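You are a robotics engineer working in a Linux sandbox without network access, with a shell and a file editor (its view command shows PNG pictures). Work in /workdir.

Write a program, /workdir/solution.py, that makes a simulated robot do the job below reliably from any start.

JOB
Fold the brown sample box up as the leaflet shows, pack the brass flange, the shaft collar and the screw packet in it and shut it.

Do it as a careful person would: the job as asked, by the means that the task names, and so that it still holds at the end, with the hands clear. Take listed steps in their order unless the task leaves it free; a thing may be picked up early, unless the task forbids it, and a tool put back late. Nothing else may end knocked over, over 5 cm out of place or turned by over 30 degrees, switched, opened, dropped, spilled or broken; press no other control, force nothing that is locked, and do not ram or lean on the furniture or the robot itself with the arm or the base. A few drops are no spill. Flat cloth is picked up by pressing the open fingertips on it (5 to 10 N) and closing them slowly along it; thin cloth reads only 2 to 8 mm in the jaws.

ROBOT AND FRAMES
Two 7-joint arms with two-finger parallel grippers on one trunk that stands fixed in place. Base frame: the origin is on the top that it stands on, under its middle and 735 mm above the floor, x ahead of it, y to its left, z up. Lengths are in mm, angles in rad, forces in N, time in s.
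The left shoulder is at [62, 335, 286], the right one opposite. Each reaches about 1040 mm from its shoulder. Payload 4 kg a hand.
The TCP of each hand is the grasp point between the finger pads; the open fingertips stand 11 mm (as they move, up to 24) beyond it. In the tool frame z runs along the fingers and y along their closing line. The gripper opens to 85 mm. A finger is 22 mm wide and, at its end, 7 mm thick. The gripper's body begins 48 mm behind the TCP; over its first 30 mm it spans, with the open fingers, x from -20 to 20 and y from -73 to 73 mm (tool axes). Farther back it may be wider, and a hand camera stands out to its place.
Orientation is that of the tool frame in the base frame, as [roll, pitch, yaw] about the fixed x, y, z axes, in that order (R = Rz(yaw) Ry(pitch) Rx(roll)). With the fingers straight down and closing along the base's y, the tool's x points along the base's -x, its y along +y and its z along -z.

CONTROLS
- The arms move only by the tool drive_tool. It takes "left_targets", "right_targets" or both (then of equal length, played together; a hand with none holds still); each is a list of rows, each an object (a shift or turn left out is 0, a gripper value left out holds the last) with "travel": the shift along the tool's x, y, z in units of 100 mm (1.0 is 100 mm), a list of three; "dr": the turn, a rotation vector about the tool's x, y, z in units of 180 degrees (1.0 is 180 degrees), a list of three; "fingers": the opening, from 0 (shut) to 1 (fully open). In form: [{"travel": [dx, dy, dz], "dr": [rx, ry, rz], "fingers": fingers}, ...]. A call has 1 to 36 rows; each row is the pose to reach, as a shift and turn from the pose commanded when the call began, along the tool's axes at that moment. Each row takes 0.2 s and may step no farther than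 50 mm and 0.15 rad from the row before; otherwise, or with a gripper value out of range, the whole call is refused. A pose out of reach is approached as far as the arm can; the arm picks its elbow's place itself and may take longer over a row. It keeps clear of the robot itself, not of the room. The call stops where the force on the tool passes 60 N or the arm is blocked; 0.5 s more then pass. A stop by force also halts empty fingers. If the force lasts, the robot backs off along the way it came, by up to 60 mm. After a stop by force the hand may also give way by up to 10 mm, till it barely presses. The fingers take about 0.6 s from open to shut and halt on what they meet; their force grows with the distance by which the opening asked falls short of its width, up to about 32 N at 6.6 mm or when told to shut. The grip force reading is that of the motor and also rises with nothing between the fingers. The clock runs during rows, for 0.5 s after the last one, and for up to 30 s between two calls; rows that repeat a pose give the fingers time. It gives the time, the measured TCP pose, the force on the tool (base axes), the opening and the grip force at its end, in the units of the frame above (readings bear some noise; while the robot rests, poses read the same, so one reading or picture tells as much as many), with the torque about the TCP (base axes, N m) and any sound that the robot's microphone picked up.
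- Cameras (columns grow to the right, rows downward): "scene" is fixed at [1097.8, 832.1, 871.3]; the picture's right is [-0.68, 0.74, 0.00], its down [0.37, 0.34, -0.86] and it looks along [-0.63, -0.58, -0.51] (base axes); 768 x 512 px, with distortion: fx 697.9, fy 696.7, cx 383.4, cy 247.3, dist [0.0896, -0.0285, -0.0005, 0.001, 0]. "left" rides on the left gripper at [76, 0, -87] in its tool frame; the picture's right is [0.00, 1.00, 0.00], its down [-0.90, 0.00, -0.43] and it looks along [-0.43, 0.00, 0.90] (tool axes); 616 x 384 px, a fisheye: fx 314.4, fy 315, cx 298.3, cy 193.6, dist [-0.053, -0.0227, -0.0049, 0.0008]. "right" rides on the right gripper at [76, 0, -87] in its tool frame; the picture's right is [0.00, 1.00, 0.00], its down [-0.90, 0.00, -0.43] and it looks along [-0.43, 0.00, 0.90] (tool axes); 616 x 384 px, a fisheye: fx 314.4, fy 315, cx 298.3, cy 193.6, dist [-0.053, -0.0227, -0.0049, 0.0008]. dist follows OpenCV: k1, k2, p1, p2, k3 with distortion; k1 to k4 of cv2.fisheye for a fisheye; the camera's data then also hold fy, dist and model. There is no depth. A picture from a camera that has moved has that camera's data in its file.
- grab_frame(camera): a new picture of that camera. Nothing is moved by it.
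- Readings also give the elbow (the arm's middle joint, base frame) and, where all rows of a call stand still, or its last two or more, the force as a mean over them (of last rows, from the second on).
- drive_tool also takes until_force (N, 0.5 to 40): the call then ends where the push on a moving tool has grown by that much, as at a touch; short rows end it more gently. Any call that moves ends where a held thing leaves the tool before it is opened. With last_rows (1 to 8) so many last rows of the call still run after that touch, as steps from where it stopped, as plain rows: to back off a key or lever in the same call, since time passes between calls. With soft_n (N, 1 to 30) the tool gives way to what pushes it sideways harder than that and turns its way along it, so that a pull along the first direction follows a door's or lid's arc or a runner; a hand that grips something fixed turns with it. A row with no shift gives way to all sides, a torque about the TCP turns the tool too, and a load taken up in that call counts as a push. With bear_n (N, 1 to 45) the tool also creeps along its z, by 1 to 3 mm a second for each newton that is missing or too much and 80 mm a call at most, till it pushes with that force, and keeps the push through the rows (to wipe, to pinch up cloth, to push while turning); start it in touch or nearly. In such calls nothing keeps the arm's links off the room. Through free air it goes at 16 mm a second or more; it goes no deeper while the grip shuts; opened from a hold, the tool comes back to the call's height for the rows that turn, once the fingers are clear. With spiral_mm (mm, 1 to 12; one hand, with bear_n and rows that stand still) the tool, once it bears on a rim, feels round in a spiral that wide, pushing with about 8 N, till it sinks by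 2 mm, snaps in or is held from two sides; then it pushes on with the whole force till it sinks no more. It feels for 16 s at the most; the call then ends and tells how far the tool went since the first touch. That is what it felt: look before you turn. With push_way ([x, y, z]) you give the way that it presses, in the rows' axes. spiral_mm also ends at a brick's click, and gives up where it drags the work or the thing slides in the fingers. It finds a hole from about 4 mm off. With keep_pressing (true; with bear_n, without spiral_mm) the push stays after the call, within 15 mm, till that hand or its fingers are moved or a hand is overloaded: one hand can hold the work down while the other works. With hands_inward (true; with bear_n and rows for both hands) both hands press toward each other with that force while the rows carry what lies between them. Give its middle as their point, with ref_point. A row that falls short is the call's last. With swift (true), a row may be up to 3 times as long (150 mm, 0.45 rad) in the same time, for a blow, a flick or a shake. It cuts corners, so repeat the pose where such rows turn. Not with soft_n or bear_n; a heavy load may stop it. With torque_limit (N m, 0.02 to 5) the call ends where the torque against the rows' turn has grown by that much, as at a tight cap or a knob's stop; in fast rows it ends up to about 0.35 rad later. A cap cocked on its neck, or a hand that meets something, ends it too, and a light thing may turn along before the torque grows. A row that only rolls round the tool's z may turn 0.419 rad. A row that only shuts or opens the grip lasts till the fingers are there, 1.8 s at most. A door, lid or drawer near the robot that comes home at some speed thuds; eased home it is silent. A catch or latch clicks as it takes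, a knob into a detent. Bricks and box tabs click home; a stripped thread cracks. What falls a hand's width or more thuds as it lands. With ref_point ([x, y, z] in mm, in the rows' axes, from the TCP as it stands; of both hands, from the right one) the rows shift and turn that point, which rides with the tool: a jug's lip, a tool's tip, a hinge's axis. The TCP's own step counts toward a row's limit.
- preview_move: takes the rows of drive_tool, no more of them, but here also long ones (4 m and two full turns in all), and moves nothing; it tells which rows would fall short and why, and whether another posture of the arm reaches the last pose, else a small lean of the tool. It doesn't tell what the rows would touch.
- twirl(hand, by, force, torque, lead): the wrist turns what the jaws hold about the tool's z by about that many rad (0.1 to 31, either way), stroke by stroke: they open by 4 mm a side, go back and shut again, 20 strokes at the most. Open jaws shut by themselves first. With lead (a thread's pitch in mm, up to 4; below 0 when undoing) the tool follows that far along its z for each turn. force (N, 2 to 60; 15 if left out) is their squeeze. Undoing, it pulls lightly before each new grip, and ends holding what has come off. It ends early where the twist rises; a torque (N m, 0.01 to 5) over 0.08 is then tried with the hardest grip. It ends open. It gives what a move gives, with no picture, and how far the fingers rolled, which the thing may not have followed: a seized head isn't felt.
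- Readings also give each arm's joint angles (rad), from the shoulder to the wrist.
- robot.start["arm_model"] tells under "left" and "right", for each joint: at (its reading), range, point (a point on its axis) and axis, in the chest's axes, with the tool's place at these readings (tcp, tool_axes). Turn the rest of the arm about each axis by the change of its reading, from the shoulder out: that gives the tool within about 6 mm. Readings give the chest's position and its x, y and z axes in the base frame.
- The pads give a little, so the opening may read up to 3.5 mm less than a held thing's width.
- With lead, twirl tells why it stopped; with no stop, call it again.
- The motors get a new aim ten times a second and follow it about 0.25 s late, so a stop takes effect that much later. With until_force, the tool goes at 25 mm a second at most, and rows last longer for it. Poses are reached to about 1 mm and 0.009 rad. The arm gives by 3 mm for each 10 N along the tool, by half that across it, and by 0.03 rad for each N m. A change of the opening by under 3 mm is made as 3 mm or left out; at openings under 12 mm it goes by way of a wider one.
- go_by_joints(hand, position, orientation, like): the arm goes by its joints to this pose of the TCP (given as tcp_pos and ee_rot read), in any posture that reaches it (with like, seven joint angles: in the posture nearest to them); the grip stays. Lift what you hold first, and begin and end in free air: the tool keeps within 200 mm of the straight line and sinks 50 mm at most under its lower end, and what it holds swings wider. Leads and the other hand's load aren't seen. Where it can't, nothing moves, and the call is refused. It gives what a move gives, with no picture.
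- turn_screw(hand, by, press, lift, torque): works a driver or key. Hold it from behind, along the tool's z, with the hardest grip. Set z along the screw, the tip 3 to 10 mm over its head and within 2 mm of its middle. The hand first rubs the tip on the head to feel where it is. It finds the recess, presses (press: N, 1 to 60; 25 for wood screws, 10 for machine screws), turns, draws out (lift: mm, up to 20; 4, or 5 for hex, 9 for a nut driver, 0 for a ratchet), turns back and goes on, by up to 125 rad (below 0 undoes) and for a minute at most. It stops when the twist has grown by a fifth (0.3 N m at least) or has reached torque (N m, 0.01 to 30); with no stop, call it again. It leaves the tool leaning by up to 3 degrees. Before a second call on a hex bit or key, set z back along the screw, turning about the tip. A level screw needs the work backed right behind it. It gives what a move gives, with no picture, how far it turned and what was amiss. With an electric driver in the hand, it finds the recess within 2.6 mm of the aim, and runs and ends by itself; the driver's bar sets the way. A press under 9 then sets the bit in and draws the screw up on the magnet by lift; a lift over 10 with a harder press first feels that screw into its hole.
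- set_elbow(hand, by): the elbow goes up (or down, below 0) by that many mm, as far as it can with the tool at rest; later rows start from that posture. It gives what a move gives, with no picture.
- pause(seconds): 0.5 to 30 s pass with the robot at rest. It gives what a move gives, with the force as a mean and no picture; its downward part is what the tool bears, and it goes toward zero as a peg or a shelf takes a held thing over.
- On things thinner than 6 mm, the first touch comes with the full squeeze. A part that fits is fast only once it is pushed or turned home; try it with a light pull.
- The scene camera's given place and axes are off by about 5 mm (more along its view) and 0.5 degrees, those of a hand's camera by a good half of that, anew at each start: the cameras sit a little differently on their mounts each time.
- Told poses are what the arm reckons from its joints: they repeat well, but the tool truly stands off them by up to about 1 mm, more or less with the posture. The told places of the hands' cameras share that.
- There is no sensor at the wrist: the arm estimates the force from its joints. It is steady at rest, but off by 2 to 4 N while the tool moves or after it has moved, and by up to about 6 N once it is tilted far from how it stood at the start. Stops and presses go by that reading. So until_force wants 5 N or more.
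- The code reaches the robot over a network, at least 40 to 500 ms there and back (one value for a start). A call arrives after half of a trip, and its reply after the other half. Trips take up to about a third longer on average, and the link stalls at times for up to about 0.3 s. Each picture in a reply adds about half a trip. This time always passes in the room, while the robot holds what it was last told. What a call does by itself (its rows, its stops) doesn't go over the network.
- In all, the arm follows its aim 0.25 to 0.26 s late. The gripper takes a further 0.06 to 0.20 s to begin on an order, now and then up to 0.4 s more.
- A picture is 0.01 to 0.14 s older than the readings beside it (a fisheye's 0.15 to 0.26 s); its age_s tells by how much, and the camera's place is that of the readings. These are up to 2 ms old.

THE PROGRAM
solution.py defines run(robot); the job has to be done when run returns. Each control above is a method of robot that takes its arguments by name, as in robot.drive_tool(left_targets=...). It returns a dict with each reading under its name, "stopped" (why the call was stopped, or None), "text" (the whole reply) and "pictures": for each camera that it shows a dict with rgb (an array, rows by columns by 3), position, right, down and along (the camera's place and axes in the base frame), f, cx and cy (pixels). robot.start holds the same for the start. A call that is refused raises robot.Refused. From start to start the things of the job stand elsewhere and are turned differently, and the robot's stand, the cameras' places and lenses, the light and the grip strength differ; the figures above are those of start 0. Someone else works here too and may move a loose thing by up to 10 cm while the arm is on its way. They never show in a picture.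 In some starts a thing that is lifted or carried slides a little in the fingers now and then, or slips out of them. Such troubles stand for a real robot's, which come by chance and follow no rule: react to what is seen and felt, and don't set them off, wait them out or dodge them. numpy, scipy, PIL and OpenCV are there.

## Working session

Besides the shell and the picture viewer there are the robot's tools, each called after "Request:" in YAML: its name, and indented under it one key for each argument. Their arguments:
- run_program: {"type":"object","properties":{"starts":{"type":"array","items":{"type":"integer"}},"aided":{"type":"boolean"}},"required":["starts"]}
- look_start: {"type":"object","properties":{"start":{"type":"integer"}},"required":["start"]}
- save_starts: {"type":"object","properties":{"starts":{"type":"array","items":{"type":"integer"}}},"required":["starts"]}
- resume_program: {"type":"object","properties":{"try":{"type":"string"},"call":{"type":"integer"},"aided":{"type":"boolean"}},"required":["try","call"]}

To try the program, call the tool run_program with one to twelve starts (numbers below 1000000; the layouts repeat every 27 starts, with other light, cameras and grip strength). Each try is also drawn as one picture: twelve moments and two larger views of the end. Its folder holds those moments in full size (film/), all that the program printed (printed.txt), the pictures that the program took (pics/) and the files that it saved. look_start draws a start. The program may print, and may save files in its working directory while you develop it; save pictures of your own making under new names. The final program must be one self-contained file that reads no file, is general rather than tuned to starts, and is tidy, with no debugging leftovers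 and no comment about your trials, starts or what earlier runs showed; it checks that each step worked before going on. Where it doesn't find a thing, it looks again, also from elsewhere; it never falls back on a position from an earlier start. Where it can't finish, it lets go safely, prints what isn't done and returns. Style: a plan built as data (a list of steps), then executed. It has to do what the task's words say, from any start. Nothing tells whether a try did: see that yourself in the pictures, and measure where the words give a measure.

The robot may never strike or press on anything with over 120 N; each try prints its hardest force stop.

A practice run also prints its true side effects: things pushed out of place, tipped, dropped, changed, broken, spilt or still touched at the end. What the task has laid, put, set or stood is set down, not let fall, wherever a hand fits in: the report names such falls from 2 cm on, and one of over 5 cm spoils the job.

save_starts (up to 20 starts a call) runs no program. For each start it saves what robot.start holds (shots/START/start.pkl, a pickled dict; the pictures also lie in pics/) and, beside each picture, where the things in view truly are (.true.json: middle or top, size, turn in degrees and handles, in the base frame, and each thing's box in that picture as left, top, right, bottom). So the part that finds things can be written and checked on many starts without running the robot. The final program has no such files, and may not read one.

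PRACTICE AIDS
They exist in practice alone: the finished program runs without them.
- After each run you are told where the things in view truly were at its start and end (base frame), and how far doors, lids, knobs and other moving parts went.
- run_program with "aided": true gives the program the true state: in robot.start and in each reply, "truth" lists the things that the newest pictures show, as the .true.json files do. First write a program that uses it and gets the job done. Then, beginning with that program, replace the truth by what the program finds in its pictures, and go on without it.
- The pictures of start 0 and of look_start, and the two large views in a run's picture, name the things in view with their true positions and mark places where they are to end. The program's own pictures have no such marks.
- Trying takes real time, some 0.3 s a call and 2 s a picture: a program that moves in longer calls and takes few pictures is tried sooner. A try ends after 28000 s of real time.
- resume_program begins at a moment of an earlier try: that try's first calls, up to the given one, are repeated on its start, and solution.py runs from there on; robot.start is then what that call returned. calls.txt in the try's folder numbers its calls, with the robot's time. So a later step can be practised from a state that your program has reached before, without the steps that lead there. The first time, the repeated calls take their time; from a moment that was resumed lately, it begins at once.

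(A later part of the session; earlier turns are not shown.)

```bash
cd /workdir; cat src/a_head.py src/b_arm.py src/c_box.py
```

```text
"""Fold the brown sample box, pack the flange, the collar and the screw packet, and shut it.

Lengths are in mm, angles in degrees. The box frame has its origin under the middle of the box's
floor, x toward one side wall and y toward the lid. Every fold is written down as hand strokes in
that frame; the box is then placed where both arms can make these strokes. PLAN, at the end of
the file, lists the steps.
"""
import re
from collections import namedtuple
from itertools import product, takewhile

import cv2
import numpy as np
from scipy import ndimage, sparse
from scipy.optimize import least_squares
from scipy.sparse.csgraph import dijkstra
from scipy.spatial.transform import Rotation

HANDS = ("left", "right")
OTHER = {"left": "right", "right": "left"}
SIDE = {"left": 1, "right": -1}
UP = np.array([0.0, 0.0, 1.0])


class Trouble(Exception):
    """Something did not go as meant; the step may be tried again."""


# ---------------------------------------------------------------------------------- geometry

Pose = namedtuple("Pose", "p R gap")  # TCP, tool axes, opening of the fingers


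def sin(deg):
    return np.sin(np.radians(deg))


def cos(deg):
    return np.cos(np.radians(deg))


def wrap(deg):
    return (deg + 180) % 360 - 180


def heading(deg):
    """The level unit vector of this azimuth."""
    return np.stack([cos(deg), sin(deg), np.zeros_like(deg, float)], -1)


def azimuth(v):
    return np.degrees(np.arctan2(v[..., 1], v[..., 0]))


def dot(a, b):
    return np.einsum("...i,...i->...", a, b)


def norm(v):
    return np.sqrt(dot(v, v))


def turn(vector):
    """Rotation matrix of a rotation vector in degrees."""
    return Rotation.from_rotvec(np.radians(vector)).as_matrix()


def placed(points, place):
    """Box-frame points (n, 3) in the base frame, for one place (x, y, yaw) or an array of them."""
    place = np.asarray(place, float)
    yaw = place[..., 2]
    axes = np.stack([heading(yaw), heading(yaw + 90), UP + 0 * place, place * (1, 1, 0)], -2)
    return np.c_[points, np.ones(len(points))] @ axes


def at_height(points, z):
    """The same x and y, at height z."""
    return np.concatenate([points[..., :2], np.full(points.shape[:-1] + (1,), float(z))], -1)


def carried(pose, place):
    """A box-frame pose in the base frame."""
    return Pose(placed([pose.p], place)[0], turn(UP * place[2]) @ pose.R, pose.gap)


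def aim(camera, toward=0.0, lean=0.0):
    """Tool axes with the fingers down, the camera to one side and the wrist leaning to another."""
    upright = np.column_stack([heading(camera), heading(camera - 90), -UP])
    return turn(heading(toward + 90) * lean) @ upright


def finger_reach(gap):
    """How far the fingertips stand beyond the TCP."""
    return 24 - 13 * (gap / 85) ** 2.2


def tip(x, y, z, R, edge=(0, 0), gap=0.0):
    """The pose that puts a point of the fingertips' end plane (edge: its tool x, y) at x, y, z."""
    return Pose(np.array([x, y, z], float) - R @ [edge[0], edge[1], finger_reach(gap)], R, gap)


def raised(pose, by):
    return pose._replace(p=pose.p + UP * by)


def tip_of(pose):
    """The middle of the fingertips' end plane."""
    return pose.p + pose.R[:, 2] * finger_reach(pose.gap)


def mirrored(pose):
    """The same pose at the other side of the box."""
    flip = np.diag([-1.0, 1, 1])
    return Pose(flip @ pose.p, flip @ pose.R @ np.diag([1.0, -1, 1]), pose.gap)


def grid(*axes):
    return np.stack(np.meshgrid(*axes, indexing="ij"), -1).astype(float)


# -------------------------------------------------------------------------------------- arms

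SHOULDER = {"left": np.array([60.0, 330, 286]), "right": np.array([60.0, -330, 286])}
UPPER_ARM, FOREARM, WRIST_TO_TCP, LINK = 421.0, 314.0, 309.5, 52.0
NEAREST_WRIST, FARTHEST_WRIST, MOST_ROLL = 252.0, 700.0, 155.0
OVERHEAD = 320.0  # a hand this high passes over everything on the table


def wrist_of(pose):
    return pose.p - WRIST_TO_TCP * pose.R[:, 2]


def forearm_of(hand, wrist):
    """Direction from the raised elbow to the wrist, and the elbow's axis."""
    span = wrist - SHOULDER[hand]
    length = norm(span)
    bend = np.arccos(np.clip((FOREARM**2 + length**2 - UPPER_ARM**2) / (2 * FOREARM * length), -1, 1))
    slope = (np.arcsin(span[..., 2] / length) - bend)[..., None]
    return np.cos(slope) * heading(azimuth(span)) + np.sin(slope) * UP, heading(azimuth(span) + 90)


def least_radius(wrist_height):
    """How far out a wrist this high must be for the upper arm to lean forward."""
    under_elbow = SHOULDER["left"][2] + UPPER_ARM - 3 - wrist_height
    return 46 + np.sqrt(np.maximum(FOREARM**2 - under_elbow**2, 0))


def reach_margin(hand, wrist, camera, fingers):
    """How far (about in mm) the arm stays from its limits; camera, fingers: the tool's x and z."""
    span = wrist - SHOULDER[hand]
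    length = norm(span)
    along, axis = forearm_of(hand, wrist)
    outward = np.cross(along, axis)
    straight = camera - (dot(camera, along) / (1 + dot(fingers, along)))[..., None] * (along + fingers)
    twist = np.degrees(np.arctan2(dot(straight, axis), dot(straight, outward)))
    bend = np.degrees(np.arccos(np.clip(dot(fingers, along), -1, 1)))
    swivel = np.degrees(np.arctan2(-dot(fingers, axis), np.abs(dot(fingers, outward))))
    roll = np.maximum(np.abs(twist), np.abs(twist - swivel * np.minimum(1, bend / 20)))
    return np.min([length - NEAREST_WRIST, FARTHEST_WRIST - length, MOST_ROLL - roll, 108 - bend,
                   160 - np.abs(azimuth(span)), norm(span[..., :2]) - least_radius(wrist[..., 2]) + 15], 0)


def hand_balls(pose):
    """Balls (x, y, z, radius) that cover the hand up to the wrist."""
    half, end = pose.gap / 2, finger_reach(pose.gap)
    balls = [(0, 0, -62, 26), (0, 0, -105, 39), (0, 0, -150, 41), (0, 0, -200, 41), (0, 0, -250, 44),
             (0, 0, -WRIST_TO_TCP, 58), (-40, 0, -101, 23), (80, 0, -101, 26), (48, 0, -112, 15)]
    for s in (-1, 1):
        balls += [(0, s * (half + 3), end - 8, 10), (0, s * (half + 4), end - 25, 12),
                  (0, s * (half + 13), end - 46, 20), (0, s * (41 + half / 4), -50, 24),
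                  (57, s * 22, -153, 26)]
    balls = np.array(balls, float)
    balls[:, :3] = pose.p + balls[:, :3] @ pose.R.T
    return balls


def arm_balls(hand, pose):
    wrist = wrist_of(pose)
    elbow = wrist - FOREARM * forearm_of(hand, wrist)[0]
    links = np.r_[np.linspace(wrist, elbow, 7)[1:], np.linspace(elbow, SHOULDER[hand], 8)[1:-1]]
    return np.r_[hand_balls(pose), np.c_[links, np.full(len(links), LINK)]]


def ball_gap(a, b):
    """The least distance between two sets of balls."""
    return (norm(a[:, None, :3] - b[:, :3]) - a[:, None, 3] - b[:, 3]).min()


def posture(hand, pose):
    """A pose as the wrist's x and y from the shoulder, the TCP's z, the roll and two leans."""
    span = wrist_of(pose) - SHOULDER[hand]
    tilt = np.cross(-UP, pose.R[:, 2])
    tilt *= np.degrees(np.arccos(np.clip(-pose.R[2, 2], -1, 1))) / max(norm(tilt), 1e-9)
    camera = azimuth((turn(-tilt) @ pose.R)[:, 0])
    return np.r_[span[:2], pose.p[2], wrap(camera - azimuth(span)), (turn(-UP * camera) @ tilt)[:2]]


def posed(hand, numbers, gap, radius=280):
    """The pose of a posture, with the wrist kept at least radius off the shoulder."""
    R = turn(UP * (azimuth(numbers) + numbers[3])) @ turn([*numbers[4:], 0]) @ aim(0)
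    radius = max(norm(numbers[:2]), radius, least_radius(numbers[2] - WRIST_TO_TCP * R[2, 2]))
    wrist = SHOULDER[hand] + radius * heading(azimuth(numbers))
    return Pose(at_height(wrist + WRIST_TO_TCP * R[:, 2], numbers[2]), R, gap)


def glide(hand, start, goal):
    """Poses from start to goal that keep the wrist off the shoulder and never wind it up."""
    a, b = posture(hand, start), posture(hand, goal)
    swing, radius = azimuth(b) - azimuth(a), min(norm(a[:2]), norm(b[:2]), 280)
    if abs(swing) > 120:
        midway = posed(hand, np.r_[heading(azimuth(a) + swing / 2)[:2], (a + b)[2:] / 2], goal.gap, radius)
        return glide(hand, start, midway) + glide(hand, midway, goal)
    length = max(norm((b - a)[:3]) + abs(swing), 5.6 * (abs(swing + b[3] - a[3]) + norm((b - a)[4:])))
    return [posed(hand, row, goal.gap, radius) for row in np.linspace(a, b, int(length / 42) + 2)[1:-1]] + [goal]


def with_halves(start, poses):
    """The poses after start and those halfway between them, so that no thin wall is missed."""
    return [pose for a, b in zip([start, *poses], poses) for pose in (b._replace(p=(a.p + b.p) / 2), b)]


def over_the_top(hand, start, goal, roll=None):
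    """Up, across (at this roll, if one is given) and down."""
    tops = np.array([posture(hand, raised(pose, OVERHEAD + 5 - pose.p[2])) for pose in (start, goal)])
    if roll is not None:
        tops[:, 3] = roll
    a, b = (posed(hand, top, goal.gap) for top in tops)
    return glide(hand, start, a) + glide(hand, a, b) + glide(hand, b, goal)


def upright(hand, bearing, z, roll, radius=0):
    """A pose with open fingers pointing down, at this bearing from the shoulder."""
    radius = max(radius, least_radius(z + WRIST_TO_TCP))
    return Pose(at_height(SHOULDER[hand] + radius * heading(bearing), z), aim(bearing + roll), 85.0)


def bearing_of(hand, pose):
    return azimuth(wrist_of(pose) - SHOULDER[hand])


def roll_of(hand, pose):
    """How far the camera is turned from facing away from the shoulder."""
    return wrap(azimuth(pose.R[:, 0]) - bearing_of(hand, pose))


# ----------------------------------------------------------------------------------- the box

Panel = namedtuple("Panel", "parent hinge out outline")  # out: the way it lies from its crease


def strip(y0, y1, half0, half1):
    return [(-half0, y0), (half0, y0), (half1, y1), (-half1, y1)]


def box_panels():
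    """The panels of the flat blank, each after the one that it hangs on."""
    panels = {
        "floor": Panel(None, (0, 0), 0, strip(-61.5, 61.5, 76.5, 76.5)),
        "front wall": Panel("floor", (0, -61.5), -90, strip(-61.5, -106.5, 76.5, 76.5)),
        "wall top": Panel("front wall", (0, -106.5), -90, strip(-106.5, -113, 74, 74)),
        "inner wall": Panel("wall top", (0, -113), -90, strip(-113, -157, 73, 72)),
        "back wall": Panel("floor", (0, 61.5), 90, strip(61.5, 106.5, 76.5, 76.5)),
        "lid": Panel("back wall", (0, 106.5), 90, strip(106.5, 219.5, 72.5, 72.5)),
        "lid flap": Panel("lid", (0, 219.5), 90, strip(219.5, 257, 66.5, 56)),
    }
    paired = {
        "side": Panel("floor", (76.5, 0), 0, [(76.5, -58.5), (121, -58.5), (121, 58.5), (76.5, 58.5)]),
        "front ear": Panel("side", (99, -58.5), -90,
                           [(79.5, -58.5), (119.5, -58.5), (119.5, -99), (109.5, -117), (79.5, -117)]),
        "back ear": Panel("side", (99, 58.5), 90,
                          [(79.5, 58.5), (119.5, 58.5), (119.5, 93), (109.5, 111), (79.5, 111)]),
        "lid wing": Panel("lid", (72.5, 176), 0, [(72.5, 113), (80, 115), (92, 126), (102, 140),
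                                                  (109, 154), (109, 198), (72.5, 213)]),
        "tab": Panel("inner wall", (41, -157), -90, [(25, -157), (58, -157), (58, -160), (25, -160)]),
    }
    for (side, s), (name, p) in product((("right ", 1), ("left ", -1)), paired.items()):
        panels[side + name] = Panel(side + p.parent if p.parent in paired else p.parent,
                                    (s * p.hinge[0], p.hinge[1]), p.out if s > 0 else 180 - p.out,
                                    [(s * x, y) for x, y in p.outline])
    return panels


PANELS = box_panels()
CARD = 3.0  # its thickness
BLANK_MIDDLE = (0, 35, 0)


def panel_frames(angles):
    """For each panel, the matrix (3, 4) that takes its flat points to their folded places."""
    frames = {}
    for name, panel in PANELS.items():
        own = np.eye(4)
        if angles.get(name):
            pivot = np.array([*panel.hinge, CARD / 2])
            own[:3, :3] = turn(heading(panel.out - 90) * angles[name])
            own[:3, 3] = pivot - own[:3, :3] @ pivot
        frames[name] = frames[panel.parent] @ own if panel.parent else own[:3]
    return frames


def part_way(old, new, part):
    return {name: old.get(name, 0) + (angle - old.get(name, 0)) * part for name, angle in new.items()}


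def rim(name, spacing, z):
    """Points round a flat panel (homogeneous), and the directions of the edges they lie on."""
    corners = np.array(PANELS[name].outline, float)
    points, ways = [], []
    for a, b in zip(corners, np.roll(corners, -1, 0)):
        count = int(norm(b - a) / spacing + 0.5)
        points += [[*(a + (b - a) * (i + 0.5) / count), z, 1] for i in range(count)]
        ways += [[*(b - a) / norm(b - a), 0, 0]] * count
    return np.reshape(points, (-1, 4)), np.reshape(ways, (-1, 4))


def slab(name):
    """The corners (homogeneous) of a flat panel's two faces."""
    return np.array([(x, y, z, 1) for x, y in PANELS[name].outline for z in (0, CARD)])


def box_points(angles, spacing=28):
    """A sparse cloud over the edges of all panels, in the box frame."""
    return np.vstack([np.r_[slab(name)[::2], rim(name, spacing, 0)[0]] @ frame.T
                      for name, frame in panel_frames(angles).items()])
```

```bash
cd /workdir; cat src/d_folds.py
```

```text
# --------------------------------------------------------------------------------- the folds

# role: "hold" or "work"; press: N that the hand keeps bearing down with; dwell: s of rest after it;
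# seeks_slots: left out once both tabs have clicked home
Stroke = namedtuple("Stroke", "role poses step press dwell seeks_slots", defaults=(46.0, 0, 0, False))
# ways: alternative lists of strokes; angles: what creases rest at afterwards; least: what will do;
# tabs: how many must be heard to click home
Fold = namedtuple("Fold", "name ways angles least tabs", defaults=(0,))
# how far a holding fingertip must stay from the wall that its hand leans over, by the camera's side
WALL_ROOM = {90: 64, -90: 64, 180: 42}


def swung(hinge, out, angle, radius, off):
    """The point of a panel at this angle that lies radius from the crease and off its middle."""
    along, up = radius * cos(angle) - off * sin(angle), radius * sin(angle) + off * cos(angle)
    return np.array([*hinge, CARD / 2]) + along * heading(out) + up * UP


def poses_of(way, role):
    return [pose for stroke in way if stroke.role == role for pose in stroke.poses]


def flipped(way):
    return [stroke._replace(poses=[mirrored(pose) for pose in stroke.poses]) for stroke in way]


def usable(ways):
    """Those ways in which the working hand stays off the holding one."""
    def apart(way):
        holder = next(hand_balls(stroke.poses[-1]) for stroke in way if stroke.press)
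        return all(ball_gap(holder, hand_balls(pose)) > 0 for pose in poses_of(way, "work"))

    return [way for way in ways if apart(way)]


def corner_drop(R):
    """How far the lowest corner of the shut fingertips lies under their middle."""
    return 11 * abs(R[2, 0]) + 7 * abs(R[2, 1])


def held(x, y, z, R, work, edge=(0, 0), force=30):
    """The working strokes, with the other hand pressing the box down at x, y, z meanwhile."""
    near = tip(x, y, z + 5 + corner_drop(R), R, edge)
    return [Stroke("hold", [raised(near, by) for by in (88, 50, 22, 8, 2, 0)], press=force), *work,
            Stroke("hold", [raised(near, 10), raised(near, 88)])]


def landing(at, hover=100):
    """Down to the table, ever more slowly; at(z) gives the pose."""
    return Stroke("work", [at(z) for z in (hover, 40, 12, 4, 1.5, -0.7)])


def crease_ways(hinge, out, length, peak, dwell, across, aside):
    """Catch a flat panel by its edge, roll it up and over to peak, so that it rests upright.

    A first small lift leaves the edge off the table, so that the second catch has a better hold.
    The holding hand keeps off a wall that stands across mm from the crease; where it turns its
    broad side to that, it stands aside of the working one. Both hands may lean along the crease.
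    """
    radius, ways = length - 6.5, []
    for tilt, camera in product((0, 13, -13), (90, -90, 180)):
        lean = turn(heading(out) * tilt)
        R = lean @ aim(out)

        def at(angle, radius, off):
            return tip(*swung(hinge, out, angle, radius, off) + UP * 7 * abs(sin(tilt)), R, (-11, 0))

        down = landing(lambda z: at(0, length + 8, z - CARD / 2))
        push = Stroke("work", [at(0, radius, -2.2)], step=3)
        arc = [at(a, radius - np.interp(a, (0, 12, 24, 48), (1, 3, 3, 0)), -2) for a in range(6, 91, 6)]
        work = [down, push, Stroke("work", [*arc[:6], at(15, length + 8, -2), *down.poses[-3:]]),
                push, Stroke("work", arc),
                Stroke("work", [at(a, radius - 2, -1.5) for a in np.linspace(103, peak, 6)], dwell=dwell),
                Stroke("work", [at(a, radius - 2, -1.5) for a in np.linspace(peak - 12, 62, 7)]
                       + [at(0, radius, 65), at(0, radius, 100)])]
        spot = np.array([*hinge, CARD]) - (across - WALL_ROOM[camera]) * heading(out)
        spot += aside * sin(camera) * heading(out + 90)
        ways.append(held(*spot, lean @ aim(out + camera, out + 180, 17), work, force=38))
    return usable(ways)


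def ear_ways(end):
    """Sweep an ear of the right side inward, then squeeze it against that side; end: its y sign."""
    ways = []
    for camera, holder_camera, tilt in product((-90, 90), (180, 90, -90), (0, 13, -13)):
        R = aim(camera)

        def at(x, y, z, gap):
            return tip(x + gap / 2, end * y, z, R, gap=gap)

        def swept(angle):
            along, across = heading(angle + 90)[:2], heading(angle)[:2]
            corners = np.array([(0, 11), (0, -11), (-7, 11), (-7, -11), (-13, 8), (-13, -8)])
            depth = -corners @ across
            touch = np.average(corners, 0, np.exp(depth - depth.max()))
            x, y = ((76.5, 58.5) + (44 - max(0, angle - 60) / 10 - touch @ along) * along
                    + (CARD / 2 + depth.max()) * across)
            return at(x, y, np.interp(angle, (-10, 20), (5, 9)), 51 * np.clip((angle - 30) / 60, 0, 1))

        work = [Stroke("work", [at(140, 86, z, 0) for z in (100, 60, 30, 12, 6)] + [swept(-40), swept(-25)]),
                Stroke("work", [swept(angle) for angle in (-15, -10, -5, 0, 5, 10, 15, *range(20, 131, 10))]),
                Stroke("work", [at(66, 34.5, 10, 12)] * 4),
                Stroke("work", [at(58, 34.5, 10, 20)] * 2 + [at(55, 34.5, z, 20) for z in (30, 45, 60, 100)])]
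        holder = turn(heading(0) * tilt) @ aim(holder_camera, 180, 17)
        ways.append(held(WALL_ROOM[holder_camera] - 76.5, 0, CARD, holder, work, force=15))
    return usable(ways)


def front_held(work, cameras):
    """Ways to do this work at the front, with the other hand pressing on the floor."""
    return usable([held(WALL_ROOM[camera] - 76.5, 26, CARD, aim(camera, 170, 18), work) for camera in cameras])


def front_wall_ways():
    """Roll the inner wall up by its edge, pinch it and draw the front wall upright by it."""
    def edge(angle, radius, off=-2.2):
        return tip(*swung((42, -110), -90, angle, radius, off), aim(-90), (-11, 0))

    def pinch(y, z, gap):
        return tip(35, y + gap / 2, z, aim(0), gap=gap)

    def drawn(angle, gap=0):
        return pinch(-61 - 45 * cos(angle) - gap / 2, 24.5 + 45 * sin(angle), gap)

    work = [landing(lambda z: edge(0, 57, z - CARD / 2)),
            Stroke("work", [edge(0, 47)], step=3),
            Stroke("work", [edge(a, max(43, 47 - a / 5)) for a in range(7, 71, 7)]),
            Stroke("work", [edge(70, 66), edge(0, 50, 80), pinch(-166, 75, 60), pinch(-166, 20, 60),
                            pinch(-166, 8, 60)]),
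            Stroke("work", [pinch(-150, 14, 55), pinch(-138, 22, 48), pinch(-124, 30, 36),
                            pinch(-110, 34, 22)] + [pinch(-107, 34, 0)] * 3),
            Stroke("work", [drawn(a) for a in (20, 30, 40, 50, 60, 70, 80, 90, 93)], dwell=20),
            Stroke("work", [drawn(a) for a in (90, 80, 70, 60)] + [drawn(60, 20)] * 3
                   + [pinch(-100, 125, 30)])]
    ways = front_held(work, (90, -90, 180))
    return ways + [flipped(way) for way in ways]


def inner_wall_ways():
    """Push the inner wall over and down and close the fingers on both walls.

    The other hand then presses on top, while the fingers work the tabs to and fro over their slots.
    """
    def at(y, z, gap, lean=0):
        """y, z: the inner fingertip."""
        return tip(50, y, z, aim(0, -90, lean), (0, -gap / 2), gap)

    def pinch(gap, z=9):
        return [at(gap / 2 - 58.5, z, gap)] * 3

    over = [[(-125, 125, 0, 25)] + [(y, 64, 0, 25) for y in (-120, -100, -82, -64, -47)],
            [(-47, 64, gap, 25) for gap in (14, 28, 42, 48)],
            [(-45, 60, 45, 28), (-39, 55, 37, 30), (-32, 51, 32, 25)],
            [(-31, 46, 32, 22), (-32, 40, 29.5, 14)],
            [(-34, 33, 27, 6), (-36, 26, 26, 0), (-36, 18, 26, 0), (-36, 10, 26, 0)],
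            [(-42, 10.5, 20, 0), (-48, 12, 14, 0), (-53, 13, 9, 0)]]
    work = [Stroke("work", [at(*row) for row in part]) for part in over] + [Stroke("work", pinch(0, 13))]
    feeling = [Stroke("work", poses, seeks_slots=True)
               for poses in (pinch(13) * 2, [at(y, 9, 16) for y in np.linspace(-50, -57, 14)],
                             *map(pinch, (0, 13) * 7))]
    ways = []
    for way in front_held(work, (90, -90)):
        R = turn(heading(90) * -6) @ way[0].poses[0].R
        top = [tip(-48, -58, z, R) for z in (90, 62, 56, 53)]
        ways.append([*way, Stroke("hold", top, press=42), *feeling,
                     Stroke("work", [*pinch(26), *pinch(26, 100)]), Stroke("hold", [raised(top[0], 10)])])
    return ways + [flipped(way) for way in ways]


def on_front_wall(y, z, lean=8):
    return tip(-32, y, z, turn(heading(90) * -10) @ aim(-90, -90, lean), (-11, 0))


def tray_held(work):
    """The way to do this work at the lid, with the other hand pressing on top of the front wall."""
    return held(-32, -56, 48, on_front_wall(0, 0, 15).R, work, (-11, 0))


def lid_crease_ways():
    """Hook the lid under its flap and swing it upright; the stiffer back wall stays down."""
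    def edge(angle, radius, off=-2):
        return tip(*swung((10, 106.5), 90, angle, radius, off), aim(-90, 90, np.clip(angle, 0, 8)), (11, 0))

    way = tray_held([landing(lambda z: edge(0, np.interp(z, (0, 12), (121, 135)), z - CARD / 2)),
                     Stroke("work", [edge(0, 114), edge(1.5, 111.5)]
                            + [edge(a, 111) for a in (4, 8, 14, *range(20, 91, 10), 97)], dwell=10),
                     Stroke("work", [edge(a, 111.5) for a in (85, 70, 55, 45)] + [edge(33, 130), edge(50, 175)])])
    return [way, flipped(way)]


def lid_ways():
    """Push the back wall up and lower the lid, while the other hand tucks the flap in.

    The flap is left short of square, so that it springs against the front wall and holds the lid.
    """
    def behind(y, z):
        """Leaning so far aside that the camera passes the flap."""
        return tip(56, y, z, aim(-90, 0, 21), (11, 0))

    def on_top(y, z):
        return tip(30, y, z, aim(-90, 0, 15), (11, 0))

    def under_crease(angle):
        """Pressed against the lid's crease from just below; higher up, the lid would bend instead."""
        return behind(63 + 45 * cos(angle) - np.interp(angle, (25, 50), (6, 2)), max(1.8, 45 * sin(angle) - 3.5))

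    raising = [Stroke("work", [behind(215, z) for z in (130, 70, 30, 8)]
                      + [behind(170, 8), behind(130, 6), behind(118, 3), behind(112, 1.8)]),
               Stroke("work", [under_crease(0)], step=3),
               Stroke("work", [under_crease(a) for a in range(10, 91, 5)], dwell=10),
               Stroke("work", [behind(61, 51), behind(54, 56), behind(45, 61), behind(35, 66)], step=4)]
    shutting = [Stroke("hold", [on_front_wall(-58, 62, 15), on_front_wall(-100, 75), on_front_wall(-105, 100)]),
                Stroke("hold", [on_front_wall(-100, 64)]),
                Stroke("work", [on_top(20, 73), on_top(0, 82), on_top(0, 78)]),
                Stroke("hold", [on_front_wall(-80, 62), on_front_wall(-62, 55), on_front_wall(-48, 53)], step=7),
                Stroke("work", [on_top(-2, 72), on_top(-4, 64)]),
                Stroke("hold", [on_front_wall(-75, 58), on_front_wall(-85, 100)]),
                Stroke("work", [on_top(-8, 56), on_top(-10, 51), on_top(-10, 48.5)], dwell=20),
                Stroke("work", [on_top(-10, 54), on_top(-10, 64), on_top(-10, 170)], dwell=5)]
    way = tray_held(raising)[:-1] + shutting
    return [way, flipped(way)]


def both_sides(name, ways, angles, least):
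    """A fold of the right side and its mirror image."""
    return [Fold(side + name, own, {side + part: angle for part, angle in angles.items()}, {side + name: least})
            for side, own in (("right ", ways), ("left ", [flipped(way) for way in ways]))]


FOLDS = [
    *both_sides("side", crease_ways((76.5, 0), 0, 44.5, 161, 25, 153, 44),
                {"side": 92, "front ear": -28, "back ear": -28}, 87),
    *both_sides("front ear", ear_ways(-1), {"front ear": 89}, 70),
    *both_sides("back ear", ear_ways(1), {"back ear": 89}, 70),
    Fold("front wall", front_wall_ways(), {"front wall": 51, "wall top": 15, "inner wall": 12},
         {"front wall": 35}),
    Fold("inner wall", inner_wall_ways(), {"front wall": 90, "wall top": 92, "inner wall": 88},
         {"front wall": 84, "inner wall": 75}, tabs=2),
    *both_sides("lid wing", crease_ways((72.5, 172), 0, 36.5, 171, 1, 153, 40), {"lid wing": 94}, 86),
    Fold("lid flap", crease_ways((0, 219.5), 90, 37.5, 140, 0, 160, 0), {"lid flap": 69}, {"lid flap": 58}),
    Fold("lid's crease", lid_crease_ways(), {"lid": 48}, {"lid": 35}),
    Fold("lid", lid_ways(), {"back wall": 87, "lid": 93, "lid flap": 86}, {"back wall": 80, "lid": 84}),
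]
TRAY_FOLDS = 8  # these make the open tray; the others shut it
```

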